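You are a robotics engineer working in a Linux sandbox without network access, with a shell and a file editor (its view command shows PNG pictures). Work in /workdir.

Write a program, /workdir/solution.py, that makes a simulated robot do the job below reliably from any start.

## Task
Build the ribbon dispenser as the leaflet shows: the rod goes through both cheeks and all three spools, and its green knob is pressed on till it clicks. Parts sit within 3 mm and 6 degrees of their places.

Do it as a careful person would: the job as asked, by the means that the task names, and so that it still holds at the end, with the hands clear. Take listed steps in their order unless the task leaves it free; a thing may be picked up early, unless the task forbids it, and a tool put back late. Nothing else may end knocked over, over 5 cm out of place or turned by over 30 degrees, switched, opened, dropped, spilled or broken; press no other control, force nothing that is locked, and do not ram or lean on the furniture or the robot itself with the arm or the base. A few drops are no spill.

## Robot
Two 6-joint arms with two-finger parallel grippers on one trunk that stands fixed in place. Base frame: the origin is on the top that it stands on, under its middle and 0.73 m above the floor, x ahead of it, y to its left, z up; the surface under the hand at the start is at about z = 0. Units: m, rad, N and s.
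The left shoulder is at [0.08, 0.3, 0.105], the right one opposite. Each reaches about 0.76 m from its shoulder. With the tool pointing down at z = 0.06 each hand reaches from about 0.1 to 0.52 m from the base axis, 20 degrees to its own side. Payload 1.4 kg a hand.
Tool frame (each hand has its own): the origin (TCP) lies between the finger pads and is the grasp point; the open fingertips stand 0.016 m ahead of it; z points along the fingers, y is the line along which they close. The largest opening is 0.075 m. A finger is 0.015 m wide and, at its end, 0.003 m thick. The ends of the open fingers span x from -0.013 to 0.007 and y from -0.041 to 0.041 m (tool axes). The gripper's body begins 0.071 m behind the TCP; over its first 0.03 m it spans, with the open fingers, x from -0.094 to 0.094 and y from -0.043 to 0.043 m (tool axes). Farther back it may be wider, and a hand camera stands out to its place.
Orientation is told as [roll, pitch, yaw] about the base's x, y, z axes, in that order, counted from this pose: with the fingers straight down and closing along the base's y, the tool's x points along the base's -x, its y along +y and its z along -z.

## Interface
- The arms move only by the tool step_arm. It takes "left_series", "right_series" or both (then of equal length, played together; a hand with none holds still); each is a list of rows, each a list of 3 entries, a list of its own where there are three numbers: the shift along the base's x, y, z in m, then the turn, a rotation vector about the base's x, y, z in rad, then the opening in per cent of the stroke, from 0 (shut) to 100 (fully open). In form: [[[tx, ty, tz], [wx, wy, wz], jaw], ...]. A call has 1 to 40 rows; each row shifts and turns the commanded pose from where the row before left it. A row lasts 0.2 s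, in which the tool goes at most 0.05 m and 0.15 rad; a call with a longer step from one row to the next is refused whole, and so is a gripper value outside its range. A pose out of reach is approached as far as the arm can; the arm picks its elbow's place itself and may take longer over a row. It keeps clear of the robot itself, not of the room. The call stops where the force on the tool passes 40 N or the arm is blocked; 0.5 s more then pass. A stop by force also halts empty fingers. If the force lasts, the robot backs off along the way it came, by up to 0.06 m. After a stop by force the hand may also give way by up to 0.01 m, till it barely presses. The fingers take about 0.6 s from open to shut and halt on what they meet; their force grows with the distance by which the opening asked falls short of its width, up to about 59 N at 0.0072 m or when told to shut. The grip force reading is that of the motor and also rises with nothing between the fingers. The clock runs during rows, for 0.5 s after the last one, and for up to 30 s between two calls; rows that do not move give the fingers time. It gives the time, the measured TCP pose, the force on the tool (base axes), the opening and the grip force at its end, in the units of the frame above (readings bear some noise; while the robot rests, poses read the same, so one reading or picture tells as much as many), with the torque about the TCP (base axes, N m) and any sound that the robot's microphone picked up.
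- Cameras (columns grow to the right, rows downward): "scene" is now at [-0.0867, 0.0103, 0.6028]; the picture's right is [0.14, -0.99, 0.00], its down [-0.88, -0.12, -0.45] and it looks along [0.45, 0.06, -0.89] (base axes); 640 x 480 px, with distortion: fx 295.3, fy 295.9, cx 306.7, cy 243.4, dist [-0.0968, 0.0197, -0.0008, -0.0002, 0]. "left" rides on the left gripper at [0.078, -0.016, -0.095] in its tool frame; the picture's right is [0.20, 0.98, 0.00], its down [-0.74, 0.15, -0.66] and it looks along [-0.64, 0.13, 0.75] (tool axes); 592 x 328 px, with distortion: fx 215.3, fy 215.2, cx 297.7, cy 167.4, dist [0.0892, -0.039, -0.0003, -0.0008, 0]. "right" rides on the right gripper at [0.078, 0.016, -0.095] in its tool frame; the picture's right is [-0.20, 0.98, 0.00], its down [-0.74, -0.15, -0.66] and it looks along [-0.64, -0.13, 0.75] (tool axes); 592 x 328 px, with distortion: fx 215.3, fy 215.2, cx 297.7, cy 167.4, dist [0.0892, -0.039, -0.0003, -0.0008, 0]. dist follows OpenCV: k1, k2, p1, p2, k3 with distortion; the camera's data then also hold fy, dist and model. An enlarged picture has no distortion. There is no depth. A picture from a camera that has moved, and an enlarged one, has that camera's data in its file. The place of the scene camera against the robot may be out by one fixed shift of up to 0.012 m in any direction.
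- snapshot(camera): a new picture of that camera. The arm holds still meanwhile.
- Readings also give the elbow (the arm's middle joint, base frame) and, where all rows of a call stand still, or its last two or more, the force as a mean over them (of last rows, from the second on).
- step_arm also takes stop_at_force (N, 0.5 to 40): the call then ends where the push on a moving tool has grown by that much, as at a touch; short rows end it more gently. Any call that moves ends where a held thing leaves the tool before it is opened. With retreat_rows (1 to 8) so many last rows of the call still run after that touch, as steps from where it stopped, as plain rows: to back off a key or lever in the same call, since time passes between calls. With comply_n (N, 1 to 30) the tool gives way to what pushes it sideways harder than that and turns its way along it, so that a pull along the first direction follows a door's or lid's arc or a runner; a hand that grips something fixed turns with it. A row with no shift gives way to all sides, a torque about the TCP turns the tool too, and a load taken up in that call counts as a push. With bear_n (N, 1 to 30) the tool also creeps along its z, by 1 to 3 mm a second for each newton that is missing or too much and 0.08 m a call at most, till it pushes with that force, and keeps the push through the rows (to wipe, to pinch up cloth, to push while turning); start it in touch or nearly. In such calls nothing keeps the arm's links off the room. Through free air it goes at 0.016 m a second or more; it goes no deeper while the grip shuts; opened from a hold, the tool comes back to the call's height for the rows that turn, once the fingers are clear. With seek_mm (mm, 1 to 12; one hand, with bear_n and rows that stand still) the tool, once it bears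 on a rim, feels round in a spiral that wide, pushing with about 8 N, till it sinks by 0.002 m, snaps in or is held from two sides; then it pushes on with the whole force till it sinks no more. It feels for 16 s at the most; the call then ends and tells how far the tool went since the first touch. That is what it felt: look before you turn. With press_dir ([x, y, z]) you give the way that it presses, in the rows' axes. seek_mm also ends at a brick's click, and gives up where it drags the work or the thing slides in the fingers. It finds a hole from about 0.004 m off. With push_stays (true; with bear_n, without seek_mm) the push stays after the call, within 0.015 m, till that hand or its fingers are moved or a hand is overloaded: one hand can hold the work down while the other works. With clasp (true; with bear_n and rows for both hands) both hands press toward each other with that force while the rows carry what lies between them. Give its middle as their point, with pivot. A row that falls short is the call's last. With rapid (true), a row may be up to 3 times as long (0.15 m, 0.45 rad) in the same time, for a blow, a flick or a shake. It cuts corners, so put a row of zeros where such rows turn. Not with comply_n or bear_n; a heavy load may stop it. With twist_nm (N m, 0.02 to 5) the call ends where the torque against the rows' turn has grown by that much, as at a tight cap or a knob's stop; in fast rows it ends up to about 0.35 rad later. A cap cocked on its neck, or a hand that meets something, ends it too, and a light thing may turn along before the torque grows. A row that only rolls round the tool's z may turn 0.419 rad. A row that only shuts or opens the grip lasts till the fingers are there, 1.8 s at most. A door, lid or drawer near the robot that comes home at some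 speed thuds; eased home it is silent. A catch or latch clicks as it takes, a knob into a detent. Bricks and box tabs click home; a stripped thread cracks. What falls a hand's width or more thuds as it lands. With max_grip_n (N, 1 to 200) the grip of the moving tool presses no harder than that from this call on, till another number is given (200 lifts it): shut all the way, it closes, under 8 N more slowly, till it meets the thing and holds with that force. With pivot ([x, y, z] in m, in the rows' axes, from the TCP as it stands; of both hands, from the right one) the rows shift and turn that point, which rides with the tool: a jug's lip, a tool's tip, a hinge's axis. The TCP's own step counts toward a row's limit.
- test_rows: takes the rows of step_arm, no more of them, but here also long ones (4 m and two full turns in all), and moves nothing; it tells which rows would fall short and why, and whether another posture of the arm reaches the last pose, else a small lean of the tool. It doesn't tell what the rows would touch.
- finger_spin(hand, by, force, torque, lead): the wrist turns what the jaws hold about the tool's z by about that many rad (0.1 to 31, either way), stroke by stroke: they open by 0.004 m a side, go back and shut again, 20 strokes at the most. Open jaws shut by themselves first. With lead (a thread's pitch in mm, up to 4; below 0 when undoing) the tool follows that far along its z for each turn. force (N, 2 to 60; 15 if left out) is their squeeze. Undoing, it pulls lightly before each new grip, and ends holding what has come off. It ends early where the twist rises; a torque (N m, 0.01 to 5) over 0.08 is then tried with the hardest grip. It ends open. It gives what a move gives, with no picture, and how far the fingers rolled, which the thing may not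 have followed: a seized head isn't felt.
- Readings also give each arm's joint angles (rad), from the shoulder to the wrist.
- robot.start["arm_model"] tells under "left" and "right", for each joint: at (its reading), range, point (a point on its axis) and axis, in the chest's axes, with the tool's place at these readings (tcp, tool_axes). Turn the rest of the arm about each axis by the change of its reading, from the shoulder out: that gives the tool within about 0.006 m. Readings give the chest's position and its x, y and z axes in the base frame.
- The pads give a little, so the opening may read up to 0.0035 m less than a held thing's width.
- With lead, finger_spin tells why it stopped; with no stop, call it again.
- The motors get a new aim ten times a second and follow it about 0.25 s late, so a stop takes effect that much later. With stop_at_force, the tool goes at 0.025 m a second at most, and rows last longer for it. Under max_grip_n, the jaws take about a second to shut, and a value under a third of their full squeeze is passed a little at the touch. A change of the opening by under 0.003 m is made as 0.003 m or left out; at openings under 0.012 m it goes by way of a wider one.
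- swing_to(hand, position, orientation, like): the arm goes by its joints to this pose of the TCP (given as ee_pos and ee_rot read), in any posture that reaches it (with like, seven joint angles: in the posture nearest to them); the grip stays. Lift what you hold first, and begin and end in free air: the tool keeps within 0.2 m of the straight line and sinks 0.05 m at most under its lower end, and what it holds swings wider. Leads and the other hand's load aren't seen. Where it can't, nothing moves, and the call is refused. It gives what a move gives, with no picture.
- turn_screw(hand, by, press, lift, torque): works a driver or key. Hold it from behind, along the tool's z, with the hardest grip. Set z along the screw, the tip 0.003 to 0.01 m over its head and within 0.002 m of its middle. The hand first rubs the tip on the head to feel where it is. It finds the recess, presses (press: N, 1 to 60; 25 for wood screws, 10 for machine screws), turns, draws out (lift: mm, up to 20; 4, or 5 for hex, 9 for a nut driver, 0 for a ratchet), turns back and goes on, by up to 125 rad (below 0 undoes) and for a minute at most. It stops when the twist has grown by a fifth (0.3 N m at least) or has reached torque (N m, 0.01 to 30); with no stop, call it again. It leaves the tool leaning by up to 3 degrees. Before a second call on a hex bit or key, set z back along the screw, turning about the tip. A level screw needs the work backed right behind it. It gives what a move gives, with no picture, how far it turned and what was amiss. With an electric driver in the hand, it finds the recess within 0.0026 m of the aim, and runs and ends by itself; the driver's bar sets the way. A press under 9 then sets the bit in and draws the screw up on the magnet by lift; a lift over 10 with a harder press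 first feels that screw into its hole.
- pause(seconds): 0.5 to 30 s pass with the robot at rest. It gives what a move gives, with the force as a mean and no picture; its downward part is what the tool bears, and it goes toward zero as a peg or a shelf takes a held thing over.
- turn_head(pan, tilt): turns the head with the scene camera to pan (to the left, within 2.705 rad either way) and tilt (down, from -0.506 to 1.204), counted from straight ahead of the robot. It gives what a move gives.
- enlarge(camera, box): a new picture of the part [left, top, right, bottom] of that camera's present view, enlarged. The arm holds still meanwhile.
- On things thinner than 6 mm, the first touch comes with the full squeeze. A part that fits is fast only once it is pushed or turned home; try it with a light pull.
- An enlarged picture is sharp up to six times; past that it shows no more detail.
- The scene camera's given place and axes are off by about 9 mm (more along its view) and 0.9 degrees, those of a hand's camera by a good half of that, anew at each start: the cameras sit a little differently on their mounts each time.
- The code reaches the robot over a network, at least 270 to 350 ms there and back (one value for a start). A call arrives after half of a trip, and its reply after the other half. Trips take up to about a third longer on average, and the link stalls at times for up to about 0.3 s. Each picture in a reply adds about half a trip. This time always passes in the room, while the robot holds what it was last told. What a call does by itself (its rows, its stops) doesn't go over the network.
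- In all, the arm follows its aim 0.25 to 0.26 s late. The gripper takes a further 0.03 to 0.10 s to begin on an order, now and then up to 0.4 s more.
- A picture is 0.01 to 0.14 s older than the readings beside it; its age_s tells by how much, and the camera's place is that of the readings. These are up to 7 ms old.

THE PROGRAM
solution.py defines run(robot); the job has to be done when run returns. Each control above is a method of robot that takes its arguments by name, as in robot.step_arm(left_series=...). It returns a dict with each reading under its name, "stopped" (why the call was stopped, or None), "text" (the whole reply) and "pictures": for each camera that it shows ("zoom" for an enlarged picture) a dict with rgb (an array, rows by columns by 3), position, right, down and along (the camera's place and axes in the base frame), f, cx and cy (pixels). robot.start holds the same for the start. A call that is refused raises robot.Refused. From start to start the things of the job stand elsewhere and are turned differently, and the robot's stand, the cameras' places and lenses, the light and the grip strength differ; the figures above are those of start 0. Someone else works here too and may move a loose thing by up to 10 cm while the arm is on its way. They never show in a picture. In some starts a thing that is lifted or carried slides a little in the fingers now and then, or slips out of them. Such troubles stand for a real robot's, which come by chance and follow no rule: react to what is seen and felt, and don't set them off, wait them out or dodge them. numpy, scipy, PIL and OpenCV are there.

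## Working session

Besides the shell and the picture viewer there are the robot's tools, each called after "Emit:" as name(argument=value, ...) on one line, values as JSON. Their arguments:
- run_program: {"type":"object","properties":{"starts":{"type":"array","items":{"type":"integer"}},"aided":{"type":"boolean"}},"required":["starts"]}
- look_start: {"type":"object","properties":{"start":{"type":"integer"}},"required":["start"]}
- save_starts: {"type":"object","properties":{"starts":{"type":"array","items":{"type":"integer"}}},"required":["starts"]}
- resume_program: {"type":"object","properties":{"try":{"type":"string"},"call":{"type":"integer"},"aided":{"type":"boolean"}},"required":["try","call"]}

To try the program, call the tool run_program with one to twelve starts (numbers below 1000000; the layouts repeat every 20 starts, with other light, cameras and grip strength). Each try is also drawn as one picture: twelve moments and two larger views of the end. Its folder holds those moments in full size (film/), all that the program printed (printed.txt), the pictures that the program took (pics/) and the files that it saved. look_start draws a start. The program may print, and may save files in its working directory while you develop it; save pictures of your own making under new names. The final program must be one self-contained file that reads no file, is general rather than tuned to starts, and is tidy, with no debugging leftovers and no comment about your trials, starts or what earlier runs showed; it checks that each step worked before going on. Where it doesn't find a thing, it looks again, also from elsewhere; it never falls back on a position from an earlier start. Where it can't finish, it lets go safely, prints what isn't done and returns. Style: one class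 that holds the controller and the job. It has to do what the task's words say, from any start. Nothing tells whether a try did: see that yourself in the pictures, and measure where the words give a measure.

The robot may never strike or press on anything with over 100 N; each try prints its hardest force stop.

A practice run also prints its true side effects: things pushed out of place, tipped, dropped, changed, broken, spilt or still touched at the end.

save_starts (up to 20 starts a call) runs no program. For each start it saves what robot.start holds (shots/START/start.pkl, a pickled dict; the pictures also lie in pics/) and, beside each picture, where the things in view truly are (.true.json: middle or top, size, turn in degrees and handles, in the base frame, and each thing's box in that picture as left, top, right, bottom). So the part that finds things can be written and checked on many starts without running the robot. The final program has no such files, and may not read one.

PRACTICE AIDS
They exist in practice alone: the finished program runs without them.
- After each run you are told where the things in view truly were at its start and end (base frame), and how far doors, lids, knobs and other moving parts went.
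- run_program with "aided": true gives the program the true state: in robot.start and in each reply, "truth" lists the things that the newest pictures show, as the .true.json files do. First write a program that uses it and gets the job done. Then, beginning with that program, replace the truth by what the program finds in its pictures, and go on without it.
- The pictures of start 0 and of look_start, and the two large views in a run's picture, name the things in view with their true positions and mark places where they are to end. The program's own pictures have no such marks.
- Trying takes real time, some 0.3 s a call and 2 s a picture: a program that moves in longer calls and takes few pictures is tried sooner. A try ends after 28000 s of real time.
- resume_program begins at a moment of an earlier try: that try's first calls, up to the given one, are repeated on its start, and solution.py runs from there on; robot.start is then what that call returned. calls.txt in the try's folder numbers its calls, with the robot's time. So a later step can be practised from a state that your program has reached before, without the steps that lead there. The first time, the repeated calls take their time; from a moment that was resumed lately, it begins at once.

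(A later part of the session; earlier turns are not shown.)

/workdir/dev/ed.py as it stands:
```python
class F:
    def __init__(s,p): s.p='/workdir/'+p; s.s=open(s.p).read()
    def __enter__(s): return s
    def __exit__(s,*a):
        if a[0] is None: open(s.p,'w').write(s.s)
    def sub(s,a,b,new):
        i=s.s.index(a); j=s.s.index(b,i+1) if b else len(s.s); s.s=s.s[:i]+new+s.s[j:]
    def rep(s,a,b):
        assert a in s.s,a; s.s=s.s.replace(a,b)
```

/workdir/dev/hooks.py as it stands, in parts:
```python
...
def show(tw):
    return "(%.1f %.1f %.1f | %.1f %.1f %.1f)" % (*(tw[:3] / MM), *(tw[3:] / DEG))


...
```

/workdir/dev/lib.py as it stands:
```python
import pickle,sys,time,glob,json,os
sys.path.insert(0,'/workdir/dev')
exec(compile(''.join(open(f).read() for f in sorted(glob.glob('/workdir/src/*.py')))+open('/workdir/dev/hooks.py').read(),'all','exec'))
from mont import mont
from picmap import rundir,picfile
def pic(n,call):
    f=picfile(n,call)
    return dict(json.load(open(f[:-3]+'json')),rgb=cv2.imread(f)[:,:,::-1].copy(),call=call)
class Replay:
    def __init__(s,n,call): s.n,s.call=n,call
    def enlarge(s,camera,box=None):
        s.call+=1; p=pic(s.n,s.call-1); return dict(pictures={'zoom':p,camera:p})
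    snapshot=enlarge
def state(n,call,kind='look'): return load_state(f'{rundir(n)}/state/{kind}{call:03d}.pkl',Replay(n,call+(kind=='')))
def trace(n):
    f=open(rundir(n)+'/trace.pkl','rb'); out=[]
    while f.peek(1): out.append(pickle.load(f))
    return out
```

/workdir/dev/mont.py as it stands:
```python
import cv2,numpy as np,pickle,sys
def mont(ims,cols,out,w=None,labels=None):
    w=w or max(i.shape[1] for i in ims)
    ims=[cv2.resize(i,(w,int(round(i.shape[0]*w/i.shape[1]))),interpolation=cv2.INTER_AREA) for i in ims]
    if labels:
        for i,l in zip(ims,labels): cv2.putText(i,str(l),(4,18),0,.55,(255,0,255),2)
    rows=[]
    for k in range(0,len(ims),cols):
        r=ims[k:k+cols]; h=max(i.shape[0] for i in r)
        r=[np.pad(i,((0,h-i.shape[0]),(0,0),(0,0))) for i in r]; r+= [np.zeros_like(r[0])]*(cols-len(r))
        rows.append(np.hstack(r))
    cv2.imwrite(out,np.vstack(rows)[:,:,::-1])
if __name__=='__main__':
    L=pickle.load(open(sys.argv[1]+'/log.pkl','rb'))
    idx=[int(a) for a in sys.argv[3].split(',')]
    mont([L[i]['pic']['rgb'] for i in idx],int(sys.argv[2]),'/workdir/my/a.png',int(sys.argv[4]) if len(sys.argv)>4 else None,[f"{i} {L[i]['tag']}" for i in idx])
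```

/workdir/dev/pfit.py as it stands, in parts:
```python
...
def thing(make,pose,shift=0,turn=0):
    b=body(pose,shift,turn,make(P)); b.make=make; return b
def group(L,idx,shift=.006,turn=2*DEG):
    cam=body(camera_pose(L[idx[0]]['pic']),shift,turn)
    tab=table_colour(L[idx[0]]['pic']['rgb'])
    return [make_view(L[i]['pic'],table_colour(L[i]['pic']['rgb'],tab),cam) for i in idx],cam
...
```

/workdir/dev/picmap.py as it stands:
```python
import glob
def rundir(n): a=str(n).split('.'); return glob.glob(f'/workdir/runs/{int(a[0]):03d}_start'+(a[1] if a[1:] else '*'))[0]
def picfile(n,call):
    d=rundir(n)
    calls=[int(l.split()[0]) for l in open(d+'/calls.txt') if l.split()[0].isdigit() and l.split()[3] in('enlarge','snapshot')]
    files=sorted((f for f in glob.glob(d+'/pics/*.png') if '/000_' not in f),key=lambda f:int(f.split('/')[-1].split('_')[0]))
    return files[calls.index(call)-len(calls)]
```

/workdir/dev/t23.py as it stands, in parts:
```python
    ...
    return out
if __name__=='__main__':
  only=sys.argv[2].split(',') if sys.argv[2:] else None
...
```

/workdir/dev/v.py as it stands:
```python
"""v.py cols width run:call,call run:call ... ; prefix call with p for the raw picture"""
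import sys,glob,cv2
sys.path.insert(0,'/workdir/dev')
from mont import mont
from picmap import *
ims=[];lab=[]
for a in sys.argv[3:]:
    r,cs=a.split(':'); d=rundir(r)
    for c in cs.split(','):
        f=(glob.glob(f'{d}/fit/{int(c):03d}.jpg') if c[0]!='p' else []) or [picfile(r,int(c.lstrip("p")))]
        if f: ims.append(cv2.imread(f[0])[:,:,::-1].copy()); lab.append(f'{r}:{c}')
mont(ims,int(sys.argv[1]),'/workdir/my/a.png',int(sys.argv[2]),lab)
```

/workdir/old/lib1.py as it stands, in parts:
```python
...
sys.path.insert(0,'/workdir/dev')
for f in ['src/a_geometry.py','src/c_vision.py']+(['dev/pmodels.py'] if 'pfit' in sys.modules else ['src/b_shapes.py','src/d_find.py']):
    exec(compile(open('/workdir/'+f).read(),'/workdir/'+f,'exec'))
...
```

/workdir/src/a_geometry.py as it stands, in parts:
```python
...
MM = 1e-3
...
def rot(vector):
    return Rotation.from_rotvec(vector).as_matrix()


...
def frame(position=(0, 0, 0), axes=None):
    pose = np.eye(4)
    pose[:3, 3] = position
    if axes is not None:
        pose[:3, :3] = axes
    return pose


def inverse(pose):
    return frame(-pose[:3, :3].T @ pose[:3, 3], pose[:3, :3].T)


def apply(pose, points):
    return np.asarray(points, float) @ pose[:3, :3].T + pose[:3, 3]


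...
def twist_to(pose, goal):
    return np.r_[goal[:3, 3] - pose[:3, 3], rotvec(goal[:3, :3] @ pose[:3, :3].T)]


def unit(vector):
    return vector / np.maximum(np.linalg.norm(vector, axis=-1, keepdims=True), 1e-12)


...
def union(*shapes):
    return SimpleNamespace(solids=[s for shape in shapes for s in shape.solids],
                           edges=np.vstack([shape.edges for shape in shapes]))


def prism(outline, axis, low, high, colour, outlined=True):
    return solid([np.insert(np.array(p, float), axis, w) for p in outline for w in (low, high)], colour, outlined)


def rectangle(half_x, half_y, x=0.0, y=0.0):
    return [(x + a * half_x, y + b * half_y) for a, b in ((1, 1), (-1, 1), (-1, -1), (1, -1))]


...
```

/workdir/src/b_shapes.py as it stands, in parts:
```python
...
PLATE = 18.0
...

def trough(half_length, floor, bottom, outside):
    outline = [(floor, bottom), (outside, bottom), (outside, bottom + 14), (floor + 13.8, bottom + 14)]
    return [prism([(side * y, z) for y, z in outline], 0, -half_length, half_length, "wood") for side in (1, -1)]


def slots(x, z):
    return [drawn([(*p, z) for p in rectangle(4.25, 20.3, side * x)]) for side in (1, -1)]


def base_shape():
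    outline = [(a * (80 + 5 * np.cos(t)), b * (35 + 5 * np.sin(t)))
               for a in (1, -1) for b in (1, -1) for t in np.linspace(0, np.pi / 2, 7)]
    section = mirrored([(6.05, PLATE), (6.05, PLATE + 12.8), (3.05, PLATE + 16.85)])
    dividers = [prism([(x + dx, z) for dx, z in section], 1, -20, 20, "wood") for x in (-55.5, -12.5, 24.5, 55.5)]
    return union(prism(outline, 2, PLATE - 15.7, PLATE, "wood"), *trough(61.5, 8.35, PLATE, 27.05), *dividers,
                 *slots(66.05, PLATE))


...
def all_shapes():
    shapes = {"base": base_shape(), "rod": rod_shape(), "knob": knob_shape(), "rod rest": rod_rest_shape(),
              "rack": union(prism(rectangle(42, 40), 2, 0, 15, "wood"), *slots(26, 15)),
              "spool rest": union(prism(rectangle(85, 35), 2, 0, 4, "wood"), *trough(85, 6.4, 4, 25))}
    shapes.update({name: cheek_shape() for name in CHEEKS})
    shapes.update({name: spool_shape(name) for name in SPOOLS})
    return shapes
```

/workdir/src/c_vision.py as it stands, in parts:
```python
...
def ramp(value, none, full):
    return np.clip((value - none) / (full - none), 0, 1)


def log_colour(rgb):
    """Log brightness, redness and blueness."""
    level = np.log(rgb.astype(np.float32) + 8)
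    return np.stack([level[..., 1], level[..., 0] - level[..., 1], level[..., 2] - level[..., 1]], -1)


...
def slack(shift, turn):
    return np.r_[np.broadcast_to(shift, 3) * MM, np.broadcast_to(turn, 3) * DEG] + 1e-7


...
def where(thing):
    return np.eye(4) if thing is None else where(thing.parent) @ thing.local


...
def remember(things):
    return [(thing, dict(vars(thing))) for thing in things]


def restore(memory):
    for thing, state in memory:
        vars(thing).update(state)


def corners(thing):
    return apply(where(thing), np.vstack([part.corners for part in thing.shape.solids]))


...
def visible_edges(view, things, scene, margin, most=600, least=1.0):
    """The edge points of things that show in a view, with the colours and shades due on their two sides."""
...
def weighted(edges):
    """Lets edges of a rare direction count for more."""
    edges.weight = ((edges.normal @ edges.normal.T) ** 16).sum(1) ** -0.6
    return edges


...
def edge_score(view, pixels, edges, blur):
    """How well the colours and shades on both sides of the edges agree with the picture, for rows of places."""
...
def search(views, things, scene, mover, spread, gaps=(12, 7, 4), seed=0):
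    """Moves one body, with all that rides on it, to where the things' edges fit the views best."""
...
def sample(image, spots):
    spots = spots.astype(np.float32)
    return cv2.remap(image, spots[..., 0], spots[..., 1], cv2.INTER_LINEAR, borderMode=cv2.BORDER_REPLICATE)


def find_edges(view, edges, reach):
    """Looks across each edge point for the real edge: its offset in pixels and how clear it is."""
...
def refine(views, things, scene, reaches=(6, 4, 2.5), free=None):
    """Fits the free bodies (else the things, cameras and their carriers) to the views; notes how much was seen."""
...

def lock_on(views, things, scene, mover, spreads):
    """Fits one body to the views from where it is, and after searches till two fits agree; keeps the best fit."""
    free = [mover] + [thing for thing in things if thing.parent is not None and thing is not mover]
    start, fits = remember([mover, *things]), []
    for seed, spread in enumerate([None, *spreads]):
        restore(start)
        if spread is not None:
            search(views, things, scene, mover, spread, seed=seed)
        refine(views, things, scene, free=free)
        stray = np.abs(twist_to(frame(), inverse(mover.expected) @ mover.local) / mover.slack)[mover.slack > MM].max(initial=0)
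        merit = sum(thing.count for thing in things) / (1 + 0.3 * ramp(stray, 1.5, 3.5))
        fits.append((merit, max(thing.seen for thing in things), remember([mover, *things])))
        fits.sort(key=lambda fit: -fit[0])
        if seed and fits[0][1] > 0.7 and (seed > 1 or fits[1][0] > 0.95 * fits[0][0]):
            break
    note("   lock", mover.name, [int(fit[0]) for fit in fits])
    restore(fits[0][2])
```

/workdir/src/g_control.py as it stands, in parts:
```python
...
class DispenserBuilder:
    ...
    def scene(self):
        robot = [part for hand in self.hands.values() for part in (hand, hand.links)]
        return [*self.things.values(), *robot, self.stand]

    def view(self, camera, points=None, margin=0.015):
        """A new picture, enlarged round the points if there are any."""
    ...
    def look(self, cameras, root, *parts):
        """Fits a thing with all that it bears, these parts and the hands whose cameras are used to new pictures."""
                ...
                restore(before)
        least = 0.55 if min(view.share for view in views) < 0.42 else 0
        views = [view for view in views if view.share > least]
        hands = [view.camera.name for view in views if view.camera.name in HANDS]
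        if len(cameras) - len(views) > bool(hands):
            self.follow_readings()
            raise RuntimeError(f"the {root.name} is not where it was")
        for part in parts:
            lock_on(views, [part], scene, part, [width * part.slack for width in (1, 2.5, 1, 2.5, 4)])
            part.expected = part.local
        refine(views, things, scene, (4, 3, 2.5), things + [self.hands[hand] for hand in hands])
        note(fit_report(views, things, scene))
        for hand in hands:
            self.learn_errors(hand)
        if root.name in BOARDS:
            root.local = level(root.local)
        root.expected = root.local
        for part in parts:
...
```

View /workdir/my/a.png

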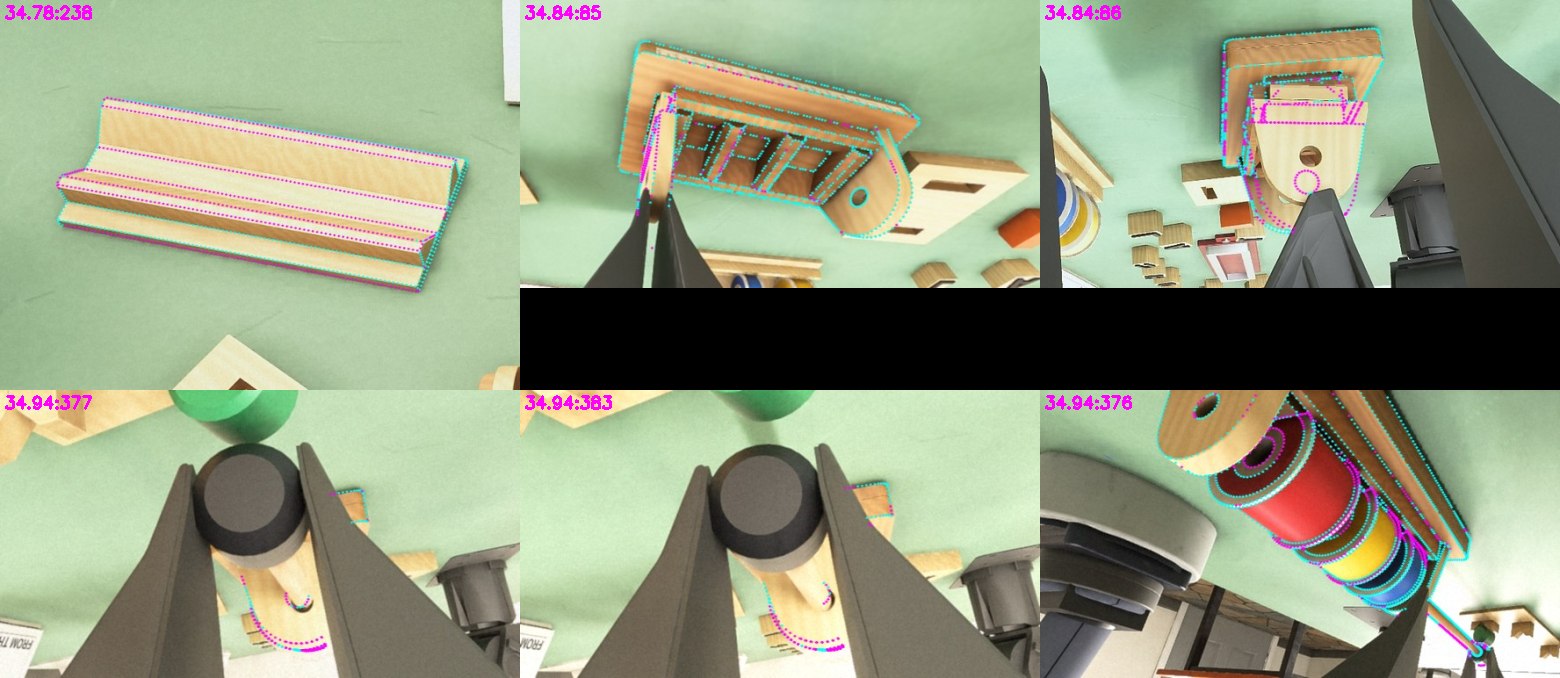

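```bash
cd /workdir && cat > dev/t40.py <<'EOF'
import re,glob,sys,collections,numpy as np
D=collections.defaultdict(list)
for f in sorted(sum([glob.glob(f'/workdir/runs/{r}*/log.txt') for r in sys.argv[1:]],[])):
    for l in open(f):
        m=re.search(r'fit ([slr]\d+(?:,[slr]\d+)*) (.*)',l)
        if not m: continue
        cams=m.group(1).split(',')
        for n,v in re.findall(r'((?:spool |rod )?\w+):([-\d,]+)',m.group(2)):
            for c,x in zip(cams,v.split(',')):
                if x!='-': D[n,'s' if c[0]=='s' else 'h'].append((int(x),f.split('/')[3][1:].replace('_start','.')+':'+c[1:]))
for k in sorted(D):
    v=sorted(D[k]); a=np.array([x[0] for x in v])
    print(k,len(a),np.percentile(a,[1,5,25,50]).round(),*['%d@%s'%x for x in v[:5]])
EOF
python3 dev/t40.py 034; cat > dev/t41.py <<'EOF'
from lib import *
import lib
j=state('34.84',84); a,k=j.extra
j.look(*a,**k)
EOF
OMP_NUM_THREADS=1 python3 dev/t41.py 2>&1 | tail -12; grep -A12 "^\[92 " runs/034_start84/log.txt | cut -c1-200 | head -30
```

```text
('base', 'h') 550 [63. 74. 82. 87.] 49@34.94:504 57@34.78:280 57@34.94:498 61@34.71:307 62@34.71:349
('base', 's') 468 [84. 86. 89. 91.] 60@34.76:59 80@34.94:78 81@34.79:225 82@34.94:59 83@34.71:182
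('blue', 'h') 392 [27. 50. 63. 70.] 15@34.79:261 16@34.79:255 23@34.79:267 27@34.94:371 27@34.94:377
('blue', 's') 398 [54. 58. 70. 79.] 47@34.94:400 53@34.80:307 54@34.84:348 54@34.88:239 54@34.88:255
('c1', 'h') 495 [13. 45. 72. 82.] 4@34.94:462 6@34.79:346 6@34.80:263 10@34.94:455 13@34.76:337
('c1', 's') 452 [32. 65. 86. 91.] 0@34.94:116 0@34.94:99 0@34.95:60 23@34.94:461 31@34.94:497
('c2', 'h') 496 [31. 65. 80. 86.] 16@34.71:372 19@34.84:86 28@34.79:125 28@34.94:383 30@34.79:261
('c2', 's') 442 [23. 48. 78. 87.] 5@34.82:179 9@34.94:290 13@34.79:225 15@34.95:93 22@34.88:84
('knob', 'h') 77 [60. 68. 77. 82.] 60@34.71:324 60@34.94:479 65@34.84:471 66@34.76:361 68@34.79:363
('knob', 's') 178 [37. 48. 61. 78.] 14@34.82:319 27@34.94:503 40@34.94:497 43@34.79:360 46@34.78:174
('rack', 'h') 61 [73. 77. 85. 88.] 71@34.94:133 75@34.79:82 76@34.84:42 77@34.84:75 77@34.94:23
('rack', 's') 151 [56. 61. 72. 78.] 4@34.80:74 53@34.71:9 60@34.78:120 60@34.95:60 61@34.78:141
('red', 'h') 419 [ 8. 24. 57. 62.] 2@34.94:377 4@34.78:199 6@34.82:155 7@34.80:186 8@34.78:230
('red', 's') 419 [43. 48. 60. 68.] 39@34.82:218 40@34.82:224 41@34.82:212 42@34.72:225 43@34.72:233
('rod', 'h') 253 [ 5. 18. 59. 65.] 0@34.77:353 1@34.79:255 4@34.94:448 5@34.79:331 6@34.88:294
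('rod', 's') 338 [42. 60. 77. 81.] 35@34.94:329 37@34.94:467 38@34.79:351 41@34.88:311 44@34.79:345
('rod rest', 'h') 50 [56. 62. 73. 83.] 56@34.82:322 56@34.88:203 62@34.79:244 63@34.76:241 65@34.77:384
('rod rest', 's') 141 [81. 92. 96. 98.] 76@34.94:476 81@34.78:391 82@34.80:367 87@34.78:252 89@34.71:321
('spool rest', 'h') 78 [56. 62. 66. 72.] 54@34.77:183 57@34.76:150 59@34.79:180 62@34.78:216 62@34.95:189
('spool rest', 's') 165 [39. 47. 56. 61.] 39@34.78:238 39@34.78:377 39@34.78:442 40@34.78:176 40@34.78:207
('yellow', 'h') 401 [ 7. 35. 49. 55.] 4@34.72:186 4@34.82:181 6@34.80:186 6@34.82:186 7@34.78:230
('yellow', 's') 408 [42. 46. 67. 80.] 40@34.78:272 40@34.82:212 40@34.82:237 42@34.72:244 42@34.82:231
   lock right hand [180, 174, 173, 172, 171, 152, 146]
   lock cheek 2 [139, 130, 127, 124, 111, 44]
  fit s84,l85,r86 base:94,86,67 c1:93,89,65 c2:56,32,19
   hand left (3.0 2.9 -2.4 | 0.0 0.6 -0.0) error (-1.5 0.4 -2.9 | 0.3 0.1 -0.2) [1.098, 0.424, 1.388, 1.243, 1.71, 1.089] 8.0
   hand right (0.9 -1.3 -0.0 | 0.5 -0.3 -0.1) error (-0.1 0.0 1.4 | -0.7 -2.3 -0.1) [0.017, -0.157, 2.011, 1.395, 1.121, -1.74] 4.5
Traceback (most recent call last):
  File "/workdir/dev/t41.py", line 4, in <module>
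    j.look(*a,**k)
    ~~~~~~^^^^^^^^
  File "all", line 1988, in _logged_look
  File "all", line 1222, in look
RuntimeError: the cheek 2 is not where it was
[92 171]    lock rack [228, 228]
[92 171]    lock left hand [323, 323]
[92 171]    lock cheek 2 [217, 132, 116, 115, 95, 92]
[92 171]   fit s91,l92 rack:88,98(-1.5 -0.6 -0.5 y0.4) c2:71,82(-1.0 -0.0 -1.1 y-0.6 t1)
[92 171]    hand left (0.3 -1.1 2.1 | 0.1 0.0 -0.0) error (-1.3 -1.1 -0.6 | 0.3 0.2 -0.2) [0.623, -0.358, 2.178, 1.134, 1.381, -0.813] 8.0
[93 175]   step 3  l [220.3 173.5 111.3] F[ 0.9  1.2 -1.2] g7.3/37 
[94 180]   step 18  l [220.8 173.8  90.9] F[ 0.8  0.4 -0.6] g7.3/38 
[94 180]    corner (0.7 -3.5 7.4 | -8.9 -0.1 -0.1)
[95 187]   step 30  l [220.1 182.   79.6] F[ 0.1 -0.2  1.5] g7.3/38 
[96 188]   step 1  l [220.2 182.1  79.7] F[-0.2  0.7 -1. ] g7.3/37 
[98 188]    lock rack [195, 194]
[98 188]    lock left hand [317, 315]
[98 188]    lock cheek 2 [172, 171]
[98 188]   fit s97,l98 rack:84,87(-2.4 -0.7 -0.5 y-0.3) c2:92,82(-1.1 0.3 -0.9 y-0.4 t2)
[98 188]    hand left (-0.9 0.2 0.1 | -0.0 -0.5 0.1) error (-2.2 -0.8 -0.6 | 0.2 -0.3 -0.0) [0.642, -0.349, 2.276, 1.012, 1.395, -0.794] 3.4
[98 188] SEAT cheek 2 (-0.5 0.6 0.3 | 0.6 -1.4 -0.1)
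[99 191]   step 1  l [220.2 182.2  79.7] F[-0.7 -0.5  0.2] g7.3/38 
```

```bash
cd /workdir && cat > dev/t41.py <<'EOF'
from lib import *
import lib,re
lib.note=lambda *a:None
# looks at a held part with known good fits: displace the model and see which searches find it again
def cases(run,s):
    L=open(rundir(f'{run}.{s}')+'/log.txt').read().split('\n'); out=[]; armed=None
    for l in L:
        m=re.search(r'carry (cheek \d|\w+)',l)
        if m: armed=m.group(1); n=0
        if armed and 'max_grip_n' in l: n=1
        m=re.search(r'  fit s(\d+)',l)
        if armed and n and m: out.append((f'{run}.{s}',int(m.group(1)),armed)); armed=None
    return out
rng=np.random.default_rng(0)
variants={'2.5':[2.5]*6,'4':[4]*6,'t3':[3,3,3,1,1,1],'t3only':[3,3,3,1e-3,1e-3,1e-3]}
tot={k:[] for k in variants}
for s in map(int,sys.argv[1].split(',')):
  for n,c,name in cases(34,s):
    j=state(n,c); a,k=j.extra; views=[]; v0=j.view
    j.view=lambda *x:(views.append(v0(*x)),views[-1])[1]
    try: j.look(*a,**k)
    except RuntimeError: continue
    part=j.things[name]; true=part.local.copy(); scene=j.scene(); res={}
    for key,w in variants.items():
      for gaps in ((12,7,4),(24,12,5)):
        ok=0; rng=np.random.default_rng(0)
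        for i in range(4):
            d=unit(rng.normal(size=3)*(part.slack[:3]>MM))*0.009
            part.local=part.expected=true@frame(d,rot(rng.normal(size=3)*part.slack[3:]*0.7))
            search(views,[part],scene,part,part.slack*w,gaps,seed=i); refine(views,[part],scene,free=[part])
            ok+=np.linalg.norm(part.local[:3,3]-true[:3,3])<1.5*MM
        res[key,gaps[0]]=int(ok); tot.setdefault((key,gaps[0]),[]).append(ok)
    print(n,c,name,list(res.values()),flush=True)
print({k:round(np.mean(v)/4,2) for k,v in tot.items() if v})
EOF
(OMP_NUM_THREADS=1 python3 dev/t41.py 84,94 > /tmp/a.txt 2>&1 & OMP_NUM_THREADS=1 python3 dev/t41.py 78,82 > /tmp/b.txt 2>&1; wait; cat /tmp/a.txt /tmp/b.txt)
```

```text
34.84 51 cheek 1 [3, 2, 3, 3, 3, 3, 2, 2]
34.84 122 cheek 2 [1, 1, 0, 0, 0, 0, 1, 0]
34.84 155 red [4, 4, 4, 4, 4, 4, 4, 4]
34.84 186 yellow [4, 4, 4, 4, 4, 4, 4, 4]
34.84 217 blue [4, 4, 4, 4, 4, 4, 4, 4]
34.84 279 rod [0, 0, 0, 0, 0, 0, 0, 0]
34.84 301 rod [4, 4, 4, 4, 4, 4, 4, 4]
34.84 449 knob [4, 3, 4, 2, 4, 4, 4, 3]
34.84 481 knob [0, 0, 0, 0, 0, 0, 0, 0]
34.94 109 cheek 1 [4, 4, 4, 4, 4, 4, 4, 4]
34.94 142 cheek 2 [1, 0, 0, 0, 0, 0, 1, 1]
34.94 176 red [4, 4, 4, 4, 4, 4, 4, 4]
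34.94 209 yellow [0, 0, 0, 0, 0, 0, 0, 0]
34.94 233 yellow [0, 0, 0, 0, 0, 0, 0, 0]
34.94 254 yellow [4, 4, 4, 4, 4, 4, 4, 4]
34.94 285 blue [4, 4, 4, 4, 4, 4, 4, 4]
34.94 346 rod [0, 0, 0, 0, 0, 0, 0, 0]
34.94 369 rod [3, 3, 2, 3, 3, 4, 4, 4]
34.94 489 knob [0, 0, 0, 0, 0, 0, 0, 0]
{('2.5', 12): np.float64(0.58), ('2.5', 24): np.float64(0.54), ('4', 12): np.float64(0.54), ('4', 24): np.float64(0.53), ('t3', 12): np.float64(0.55), ('t3', 24): np.float64(0.57), ('t3only', 12): np.float64(0.58), ('t3only', 24): np.float64(0.55)}
34.78 70 cheek 1 [1, 1, 0, 2, 1, 1, 1, 0]
34.78 104 cheek 2 [1, 0, 2, 0, 0, 0, 1, 1]
34.78 139 red [0, 0, 0, 0, 0, 0, 0, 0]
34.78 161 red [4, 4, 4, 4, 4, 4, 4, 4]
34.78 192 yellow [4, 4, 4, 4, 4, 4, 4, 4]
34.78 223 blue [4, 4, 4, 4, 4, 4, 4, 4]
34.78 265 rod [4, 4, 4, 4, 4, 4, 3, 4]
34.78 404 knob [0, 0, 0, 0, 0, 0, 0, 0]
34.82 51 cheek 1 [1, 3, 1, 3, 1, 4, 1, 4]
34.82 84 cheek 2 [0, 0, 0, 1, 0, 0, 1, 0]
34.82 117 red [4, 4, 4, 4, 4, 4, 4, 4]
34.82 148 yellow [4, 4, 4, 4, 4, 4, 4, 4]
34.82 179 blue [4, 4, 4, 4, 4, 4, 4, 4]
34.82 212 rod [4, 4, 4, 4, 4, 4, 4, 4]
34.82 332 knob [0, 0, 0, 0, 0, 0, 0, 0]
{('2.5', 12): np.float64(0.58), ('2.5', 24): np.float64(0.6), ('4', 12): np.float64(0.58), ('4', 24): np.float64(0.63), ('t3', 12): np.float64(0.57), ('t3', 24): np.float64(0.62), ('t3only', 12): np.float64(0.58), ('t3only', 24): np.float64(0.62)}
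```

```bash
cd /workdir && cat > dev/t42.py <<'EOF'
from lib import *
import lib,re
lib.note=lambda *a:None
C=[('34.84',51),('34.84',122),('34.94',142),('34.78',70),('34.78',104),('34.82',51),('34.82',84),('34.84',91)]
def load(n,c):
    j=state(n,c); a,k=j.extra; views=[]; v0=j.view
    j.view=lambda *x:(views.append(v0(*x)),views[-1])[1]
    j.look(*a,**k); return j,views,a[2]
if __name__=='__main__':
  for n,c in C:
    j,views,part=load(n,c); true=part.local.copy(); scene=j.scene(); rng=np.random.default_rng(0)
    def sc(gap):
        out=[]
        for v in views:
            e=weighted(visible_edges(v,[part],scene,gap,630,0.25)); out.append(float(edge_score(v,e.pixels[None],e,1+gap/16)[0]))
        return np.array(out)
    print(n,c,part.name,'true',sc(12),sc(4),[round(v.focal[0]/np.linalg.norm(where(part)[:3,3]-where(v.camera)[:3,3])*MM,1) for v in views],part.slack*[1e3,1e3,1e3,57,57,57])
    for i in range(3):
        d=unit(rng.normal(size=3)*(part.slack[:3]>MM))*0.009
        part.local=part.expected=true@frame(d,rot(rng.normal(size=3)*part.slack[3:]*0.7))
        search(views,[part],scene,part,part.slack*[3,3,3,1,1,1],seed=i)
        print('    from',d/MM,'to',show(twist_to(frame(),inverse(true)@part.local)),sc(12),sc(4))
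EOF
OMP_NUM_THREADS=1 python3 dev/t42.py
```

```text
34.84 51 cheek 1 true [0.39 0.16 0.5 ] [0.17 0.15 0.39] [np.float64(3.3), np.float64(2.3), np.float64(1.5)] [0.5  3.   3.   4.97 0.7  0.7 ]
    from [ 0.   -1.82  8.81] to (-0.7 0.8 2.8 | 3.5 0.2 -0.4) [0.57 0.19 0.58] [0.3  0.17 0.29]
    from [ 0.    7.22 -5.37] to (-1.1 0.3 0.3 | -0.7 1.0 -0.3) [0.53 0.13 0.51] [0.34 0.1  0.41]
    from [-0.   -1.56 -8.86] to (-0.9 0.1 -1.3 | -8.7 1.1 -0.3) [0.49 0.14 0.44] [0.36 0.17 0.25]
34.84 122 cheek 2 true [0.1  0.14 0.33] [0.11 0.14 0.34] [np.float64(3.3), np.float64(2.7), np.float64(2.3)] [0.5  3.   3.   4.97 0.7  0.7 ]
    from [ 0.   -1.82  8.81] to (2.3 -5.3 -23.5 | 17.8 0.6 0.3) [0.3  0.29 0.23] [0.19 0.27 0.14]
    from [ 0.    7.22 -5.37] to (1.9 9.3 -33.1 | -11.0 0.1 0.9) [0.26 0.42 0.14] [0.23 0.34 0.11]
    from [-0.   -1.56 -8.86] to (1.5 -6.3 -26.0 | 21.4 -0.3 0.5) [0.27 0.11 0.26] [0.16 0.15 0.16]
34.94 142 cheek 2 true [0.06 0.13 0.22] [0.06 0.2  0.16] [np.float64(3.3), np.float64(2.4), np.float64(2.3)] [0.5  3.   3.   4.97 0.7  0.7 ]
    from [ 0.   -1.82  8.81] to (-0.1 3.6 12.6 | 1.3 -0.4 0.8) [0.06 0.26 0.43] [0.07 0.15 0.22]
    from [ 0.    7.22 -5.37] to (-1.1 5.7 7.8 | -3.0 0.4 -0.2) [0.08 0.18 0.32] [0.09 0.15 0.19]
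    from [-0.   -1.56 -8.86] to (4.3 1.6 -24.6 | 8.4 -1.4 0.0) [0.21 0.29 0.09] [0.13 0.15 0.1 ]
34.78 70 cheek 1 true [0.17 0.16 0.44] [0.13 0.18 0.37] [np.float64(3.2), np.float64(2.2), np.float64(1.5)] [0.5  3.   3.   4.97 0.7  0.7 ]
    from [ 0.   -1.82  8.81] to (-2.7 0.3 -0.9 | -6.4 0.9 -0.5) [0.57 0.21 0.4 ] [0.22 0.16 0.34]
    from [ 0.    7.22 -5.37] to (3.6 19.2 -9.1 | -2.0 -0.4 -0.3) [0.36 0.38 0.44] [0.12 0.15 0.28]
    from [-0.   -1.56 -8.86] to (2.5 -1.6 -4.2 | -2.4 -0.4 -0.4) [0.25 0.33 0.39] [0.14 0.22 0.26]
34.78 104 cheek 2 true [-0.03  0.2   0.32] [0.   0.21 0.37] [np.float64(3.2), np.float64(2.4), np.float64(2.3)] [0.5  3.   3.   4.97 0.7  0.7 ]
    from [ 0.   -1.82  8.81] to (-0.6 -5.1 -10.7 | 13.6 0.6 -0.7) [0.21 0.24 0.32] [0.23 0.19 0.16]
    from [ 0.    7.22 -5.37] to (-1.6 -3.8 -16.3 | 0.0 -0.4 0.3) [0.24 0.23 0.28] [0.23 0.16 0.18]
    from [-0.   -1.56 -8.86] to (-1.6 -5.9 -20.3 | 14.9 -0.1 -0.9) [0.21 0.18 0.29] [0.22 0.14 0.18]
34.82 51 cheek 1 true [0.19 0.09 0.66] [0.02 0.08 0.59] [np.float64(3.3), np.float64(2.4), np.float64(1.4)] [0.5  3.   3.   4.97 0.7  0.7 ]
    from [ 0.   -1.82  8.81] to (-1.3 -0.1 0.5 | -0.7 1.3 0.4) [0.34 0.16 0.69] [0.18 0.12 0.65]
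    from [ 0.    7.22 -5.37] to (5.0 1.1 2.1 | -1.3 -1.9 2.0) [0.31 0.48 0.6 ] [0.15 0.3  0.59]
    from [-0.   -1.56 -8.86] to (5.1 0.6 1.1 | -0.3 -0.5 -0.2) [0.28 0.44 0.64] [0.15 0.25 0.57]
34.82 84 cheek 2 true [-0.05  0.15  0.37] [-0.01  0.11  0.33] [np.float64(3.3), np.float64(2.5), np.float64(2.3)] [0.5  3.   3.   4.97 0.7  0.7 ]
    from [ 0.   -1.82  8.81] to (3.2 5.4 -29.0 | 3.6 -0.6 -0.1) [0.23 0.29 0.2 ] [0.21 0.28 0.09]
    from [ 0.    7.22 -5.37] to (2.7 -2.3 -10.6 | 0.6 -1.2 0.4) [0.21 0.24 0.18] [0.18 0.27 0.12]
    from [-0.   -1.56 -8.86] to (3.6 5.5 -23.1 | -7.6 -0.7 -0.5) [0.18 0.3  0.25] [0.18 0.26 0.11]
34.84 91 cheek 2 true [0.31 0.28] [0.25 0.19] [np.float64(3.2), np.float64(2.4)] [0.5  3.   3.   4.97 0.7  0.7 ]
    from [ 0.   -1.82  8.81] to (0.1 -0.2 0.2 | -0.4 -0.8 0.3) [0.31 0.25] [0.26 0.23]
    from [ 0.    7.22 -5.37] to (-1.4 6.2 -11.2 | -1.3 -1.1 0.1) [0.18 0.29] [0.12 0.22]
    from [-0.   -1.56 -8.86] to (-0.4 -3.1 -9.5 | 2.7 -0.5 -0.6) [0.43 0.28] [0.29 0.14]
```

```bash
cd /workdir && cat > /tmp/e4.py <<'EOF'
from ed import F
with F('src/c_vision.py') as f:
    f.sub('def lock_on','        refine(views, things, scene, free=free)','''def lock_on(views, things, scene, mover, spreads, drops=()):
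    """Fits one body to the views from where it is, after searches and from lower down, till a fit is sure."""
    free = [mover] + [thing for thing in things if thing.parent is not None and thing is not mover]
    start, fits = remember([mover, *things]), []
    tries = [(None, 0)] + [(spread, 0) for spread in spreads] + [(None, drop) for drop in drops]
    for seed, (spread, drop) in enumerate(tries):
        restore(start)
        mover.local = mover.local @ frame(-drop * where(mover)[2, :3])
        if spread is not None:
            search(views, things, scene, mover, spread, seed=seed)
''')
with F('src/g_control.py') as f:
    f.rep('''            lock_on(views, [part], scene, part, [width * part.slack for width in (1, 2.5, 1, 2.5, 4)])
''','''            drops = [drop * MM for drop in range(3, 16, 3) if any(part is hand.load for hand in self.hands.values())]
            lock_on(views, [part], scene, part, [width * part.slack for width in (1, 2.5, 1, 2.5, 4)], drops)
''')
EOF
PYTHONPATH=dev python3 /tmp/e4.py; cat > dev/t43.py <<'EOF'
from lib import *
j=state(sys.argv[1],int(sys.argv[2])); a,k=j.extra
before=[where(p) for p in a[2:]]
try: j.look(*a,**k)
finally: print([show(twist_to(b,where(p))) for b,p in zip(before,a[2:])])
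EOF
OMP_NUM_THREADS=1 python3 dev/t43.py 34.84 84
```

```text
   lock base [467, 466]
   lock left hand [417, 407]
   lock right hand [180, 174, 173, 172, 171, 152, 146]
   lock cheek 2 [232, 151, 150, 146, 139, 137, 130, 127, 124, 111, 44]
  fit s84,l85,r86 base:94,89,79 c1:92,89,66 c2:94,61,73
   hand left (3.2 2.8 -2.7 | 0.1 0.6 0.0) error (-1.4 0.3 -3.1 | 0.4 0.1 -0.1) [1.098, 0.424, 1.388, 1.243, 1.71, 1.089] 8.0
   hand right (1.4 -1.4 -0.1 | 0.5 -0.2 -0.1) error (0.4 -0.1 1.3 | -0.7 -2.2 0.0) [0.017, -0.157, 2.011, 1.395, 1.121, -1.74] 4.5
['(3.3 2.7 -21.6 | -0.2 6.7 -0.1)']
```

```bash
cd /workdir && sed -i 's/range(3, 16, 3) if any/range(3, 22, 3) if any/' src/g_control.py && cat > dev/t44.py <<'EOF'
from lib import *
j=state('34.78',238); t=j.things['spool rest']; v=j.view('scene',corners(t)); refine([v],[t],j.scene(),free=[t])
e=visible_edges(v,[t],j.scene(),3); off,cl=find_edges(v,e,2.5); P=apply(inverse(where(t)),e.points)/MM
keys=np.round(P[:,1:],1)
for k in np.unique(keys,axis=0):
    m=(keys==k).all(1)
    if m.sum()>20:
        i=np.flatnonzero(m)[m.sum()//2]; line=e.pixels[i]+np.arange(-5,6)[:,None]*e.normal[i]; rgb=sample(v.smooth,line[None])[0]
        print(k,m.sum(),e.sides[i],'off %.1f clear %.2f'%(np.median(off[m]),np.median(cl[m])),rgb[[2,8]].round().tolist(),(log_colour(rgb)-v.table)[[2,8]].round(2).tolist())
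cv2.imwrite('/workdir/my/a.png',cv2.resize(v.rgb[100:380,40:600,::-1],None,fx=2,fy=2))
EOF
OMP_NUM_THREADS=1 python3 dev/t44.py | sed -E 's/([0-9]\.[0-9]{2})[0-9]+/\1/g'
```

```text
[-35.  -0.] 40 [1 0] off 1.6 clear 1.00 [[144.0, 117.0, 68.0], [132.0, 146.0, 111.0]] [[-0.51, 0.34, -0.28], [-0.31, 0.05, -0.03]]
[-35.   4.] 40 [1 1] off -0.5 clear 0.71 [[140.0, 113.0, 65.0], [235.0, 232.0, 196.0]] [[-0.55, 0.34, -0.28], [0.14, 0.15, 0.05]]
[-25.   4.] 40 [1 1] off -0.1 clear 1.00 [[176.0, 129.0, 74.0], [232.0, 206.0, 152.0]] [[-0.41, 0.43, -0.30], [0.02, 0.25, -0.07]]
[-25.  18.] 40 [1 1] off -1.8 clear 0.00 [[234.0, 237.0, 206.0], [219.0, 197.0, 154.0]] [[0.15, 0.14, 0.07], [-0.01, 0.25, -0.01]]
[-20.2  18. ] 40 [1 1] off -1.8 clear 0.17 [[234.0, 208.0, 144.0], [239.0, 235.0, 199.0]] [[0.02, 0.25, -0.14], [0.15, 0.17, 0.05]]
[-6.4  4. ] 39 [1 1] off -2.0 clear 0.00 [[236.0, 234.0, 197.0], [240.0, 231.0, 189.0]] [[0.15, 0.15, 0.05], [0.12, 0.18, 0.01]]
[6.4 4. ] 40 [1 1] off -2.2 clear 0.00 [[238.0, 232.0, 191.0], [235.0, 230.0, 188.0]] [[0.14, 0.17, 0.02], [0.12, 0.17, 0.02]]
[20.2 18. ] 40 [1 1] off 2.0 clear 0.32 [[235.0, 230.0, 188.0], [234.0, 219.0, 166.0]] [[0.12, 0.17, 0.01], [0.07, 0.20, -0.05]]
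[25. 18.] 40 [0 1] off -2.2 clear 0.79 [[167.0, 180.0, 136.0], [237.0, 227.0, 179.0]] [[-0.10, 0.07, -0.05], [0.11, 0.18, -0.00]]
[35.  4.] 40 [1 0] off 0.2 clear 0.87 [[231.0, 220.0, 172.0], [155.0, 181.0, 141.0]] [[0.09, 0.20, -0.01], [-0.10, 0.0, -0.01]]
```

View /workdir/my/a.png

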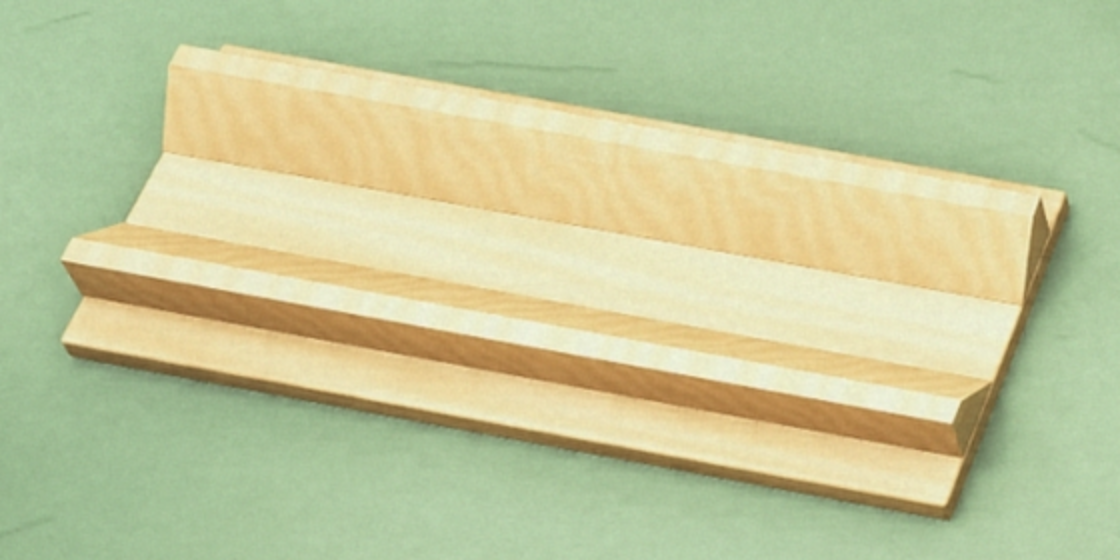

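```bash
cd /workdir && cat > dev/t45.py <<'EOF'
from lib import *
import lib,re
lib.note=lambda *a:None
cases=[]
for s in (78,80,82,71,76,95,88,84):
    L=open(rundir(f'34.{s}')+'/log.txt').read()
    c=int(re.findall(r'fit s(\d+) spool rest:\d+\([^)]*\)\n',L)[0]); j=state(f'34.{s}',c); t=j.things['spool rest']; cases.append((j,t,j.view('scene',corners(t)),t))
    c=int(re.findall(r'fit s(\d+),[lr]\d+ spool rest:',L)[-1]); j=state(f'34.{s}',c); a,k=j.extra; views=[]; v0=j.view
    j.view=lambda *x:(views.append(v0(*x)),views[-1])[1]
    j.look(*a,**k); cases.append((j,j.things['spool rest'],views[1],views[1].camera.parent))
def shape(p):
    L,W,T,floor,top,out,H=p
    return union(prism(rectangle(L,W),2,0,T,'wood'),*[prism([(s*y,z) for y,z in [(floor,T),(out,T),(out,H),(top,H)]],0,-L,L,'wood') for s in (1,-1)])
p=np.array([85,35,4,6.4,20.2,25,18.])
def score(p,show=False):
    sh=shape(p); out=[]
    for j,t,v,m in cases:
        t.shape=sh; mem=remember([m]); refine([v],[t],j.scene(),(4,2.5),free=[m])
        e=visible_edges(v,[t],j.scene(),3); o,c=find_edges(v,e,4); out.append((np.mean(ramp(c,.05,.4)/(1+o**2)),t.seen)); restore(mem)
    if show: print(p,np.array(out)[:,1])
    return np.mean(out,0)[0]
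best=score(p,True)
for step in (1,0.5,0.25):
  for _ in range(2):
    for i in (3,6,4,5,2,1,0):
        for d in (step,-step):
            while True:
                q=p.copy(); q[i]+=d; s=score(q)
                if s<=best: break
                p,best=q,s
  score(p,True)
EOF
OMP_NUM_THREADS=1 python3 dev/t45.py
```

```text
Traceback (most recent call last):
  File "/workdir/dev/t45.py", line 7, in <module>
    c=int(re.findall(r'fit s(\d+) spool rest:\d+\([^)]*\)\n',L)[0]); j=state(f'34.{s}',c); t=j.things['spool rest']; cases.append((j,t,j.view('scene',corners(t)),t))
          ~~~~~~~~~~~~~~~~~~~~~~~~~~~~~~~~~~~~~~~~~~~~~~~~~~~~~^^^
IndexError: list index out of range
```

```bash
cd /workdir && sed -i 's/c=int(re.findall(r.fit s(\\d+) spool rest:\\d+\\(\[^)\]\*\\)\\n.,L)\[0\])/c=int(re.findall(r"fit s(\\d+) spool rest:[^:\\n]*\\n",L)[0])/' dev/t45.py && OMP_NUM_THREADS=1 python3 dev/t45.py
```

```text
[85.  35.   4.   6.4 20.2 25.  18. ] [0.39 0.76 0.48 0.82 0.68 0.76 0.69 0.72 0.78 0.66 0.7  0.63 0.58 0.76 0.74 0.64]
[85.  35.   4.   8.4 20.2 25.  16. ] [0.77 0.96 0.75 0.99 0.87 0.96 0.87 0.93 0.89 0.97 0.87 0.95 0.8  0.96 0.9  0.96]
[85.  35.   4.   8.4 20.2 25.  16. ] [0.77 0.96 0.75 0.99 0.87 0.96 0.87 0.93 0.89 0.97 0.87 0.95 0.8  0.96 0.9  0.96]
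[85.   35.25  4.5   8.4  20.2  25.25 16.25] [0.86 0.96 0.83 0.99 0.94 0.96 0.88 0.94 0.94 0.96 0.96 0.94 0.9  0.95 0.98 0.96]
```

```bash
cd /workdir && sed -i 's/^p=np.array.*/p=np.array([85,35,6,8.3,20.3,25,18.])/; s/for step in (1,0.5,0.25)/for step in (0.5,0.2)/' dev/t45.py && OMP_NUM_THREADS=1 python3 dev/t45.py; python3 - <<'EOF'
import json,glob
for t in json.load(open(glob.glob('/workdir/shots/2/**/*scene*.true.json',recursive=True)[0])):
    print(t)
EOF
```

```text
[85.  35.   6.   8.3 20.3 25.  18. ] [0.2  0.96 0.84 0.99 0.93 0.96 0.89 0.95 0.99 0.96 0.97 0.94 0.87 0.95 0.98 0.96]
[85.  35.   5.5  8.3 20.3 25.5 17.5] [0.84 0.93 0.92 0.99 0.95 0.96 0.92 0.93 0.99 0.98 0.96 0.95 0.96 0.94 0.98 0.96]
[85.  35.   5.5  8.3 20.1 25.3 17.5] [0.85 0.96 0.87 0.99 0.95 0.96 0.93 0.93 0.99 0.98 0.97 0.95 0.96 0.96 0.98 0.96]
time_s
things
```

```bash
cd /workdir && cat > /tmp/e5.py <<'EOF'
from ed import F
with F('src/b_shapes.py') as f:
    f.sub('def trough','def slots','''def trough(half_length, bottom, outside, height):
    outline = [(8.35, 0), (outside, 0), (outside, height), (8.15 + height, height)]
    return [prism([(side * y, bottom + z) for y, z in outline], 0, -half_length, half_length, "wood") for side in (1, -1)]


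''')
    f.rep('trough(61.5, 8.35, PLATE, 27.05)','trough(61.5, PLATE, 27.05, 14)')
    f.rep('prism(rectangle(85, 35), 2, 0, 4, "wood"), *trough(85, 6.4, 4, 25)','prism(rectangle(85, 35), 2, 0, 6, "wood"), *trough(85, 6, 25.2, 12)')
EOF
PYTHONPATH=dev python3 /tmp/e5.py; grep -h "fit s[0-9]* rack" runs/034_start78/log.txt | head -4| cut -c1-100;  grep -h "fit s[0-9]* base" runs/034_start82/log.txt | tail -3| cut -c1-200; python3 dev/v.py 2 760 34.78:120 34.82:218,199,198
```

```text
[33 47]   fit s33 rack:80(-1.1 -0.1 -0.5 y0.5) c1:70(-1.9 0.1 0.0 y0.4) c2:71(-2.6 -0.9 0.1 y0.5)
[53 86]   fit s53 rack:78(-1.2 -0.2 -0.5 y0.5) c1:71(-1.9 0.0 0.1 y0.4) c2:71(-2.7 -0.9 0.1 y0.6)
[87 155]   fit s87 rack:70(-1.0 -0.5 -0.5 y0.5) c2:76(-1.7 -0.5 0.1 y0.3)
[120 223]   fit s120 rack:60(-1.1 -0.4 -0.5 y0.4)
[191 345]   fit s191 base:90(-1.0 -0.1 -0.5 y-0.0) c1:88(-1.1 0.1 -0.0 y0.1) c2:91(-1.0 -0.3 0.1 y-0.1) red:62(-1.4 0.0 0.4) yellow:85(-1.5 0.8 0.4) blue:93(-1.4 0.6 0.4)
[310 493]   fit s310 base:89(-1.0 0.0 -0.6 y-0.0) rod:81(-1.7 0.4 -0.8) c1:87(-2.0 0.1 -0.0 y-0.0) c2:83(-1.9 0.2 0.0 y-0.1) red:63(-1.4 0.4 0.3) yellow:85(-1.5 0.1 0.3) blue:94(-1.4 0.7 0.3)
[361 580]   fit s361 base:91(-0.8 0.0 -0.6 y0.0) rod:82(-1.1 0.7 -0.4) knob:75(-1.1 0.2 -0.4) c1:94(-0.9 -0.1 -0.0 y0.3) c2:82(-1.8 -0.1 0.1 y-0.1) red:62(-1.3 0.4 0.4) yellow:85(-1.3 0.0 0.4) blue:95Traceback (most recent call last):
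  File "/workdir/dev/v.py", line 10, in <module>
    f=(glob.glob(f'{d}/fit/{int(c):03d}.jpg') if c[0]!='p' else []) or [picfile(r,int(c.lstrip("p")))]
                                                                        ~~~~~~~^^^^^^^^^^^^^^^^^^^^^^
  File "/workdir/dev/picmap.py", line 7, in picfile
    return files[calls.index(call)-len(calls)]
                 ~~~~~~~~~~~^^^^^^
ValueError: 199 is not in list
```

View /workdir/my/a.png

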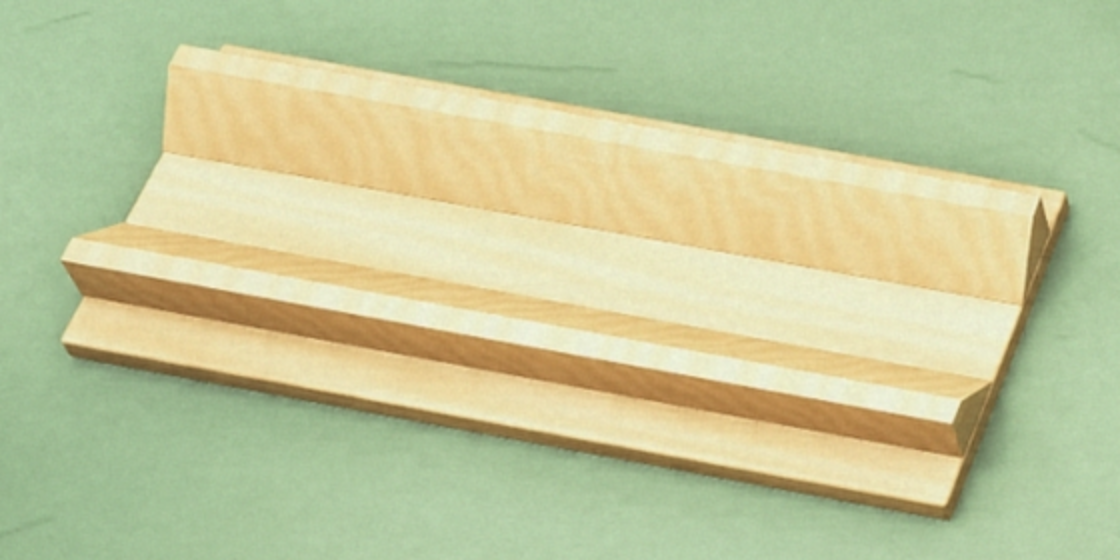

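```bash
cd /workdir && python3 dev/v.py 2 760 34.78:120 34.82:191
```

```text
(no output)
```

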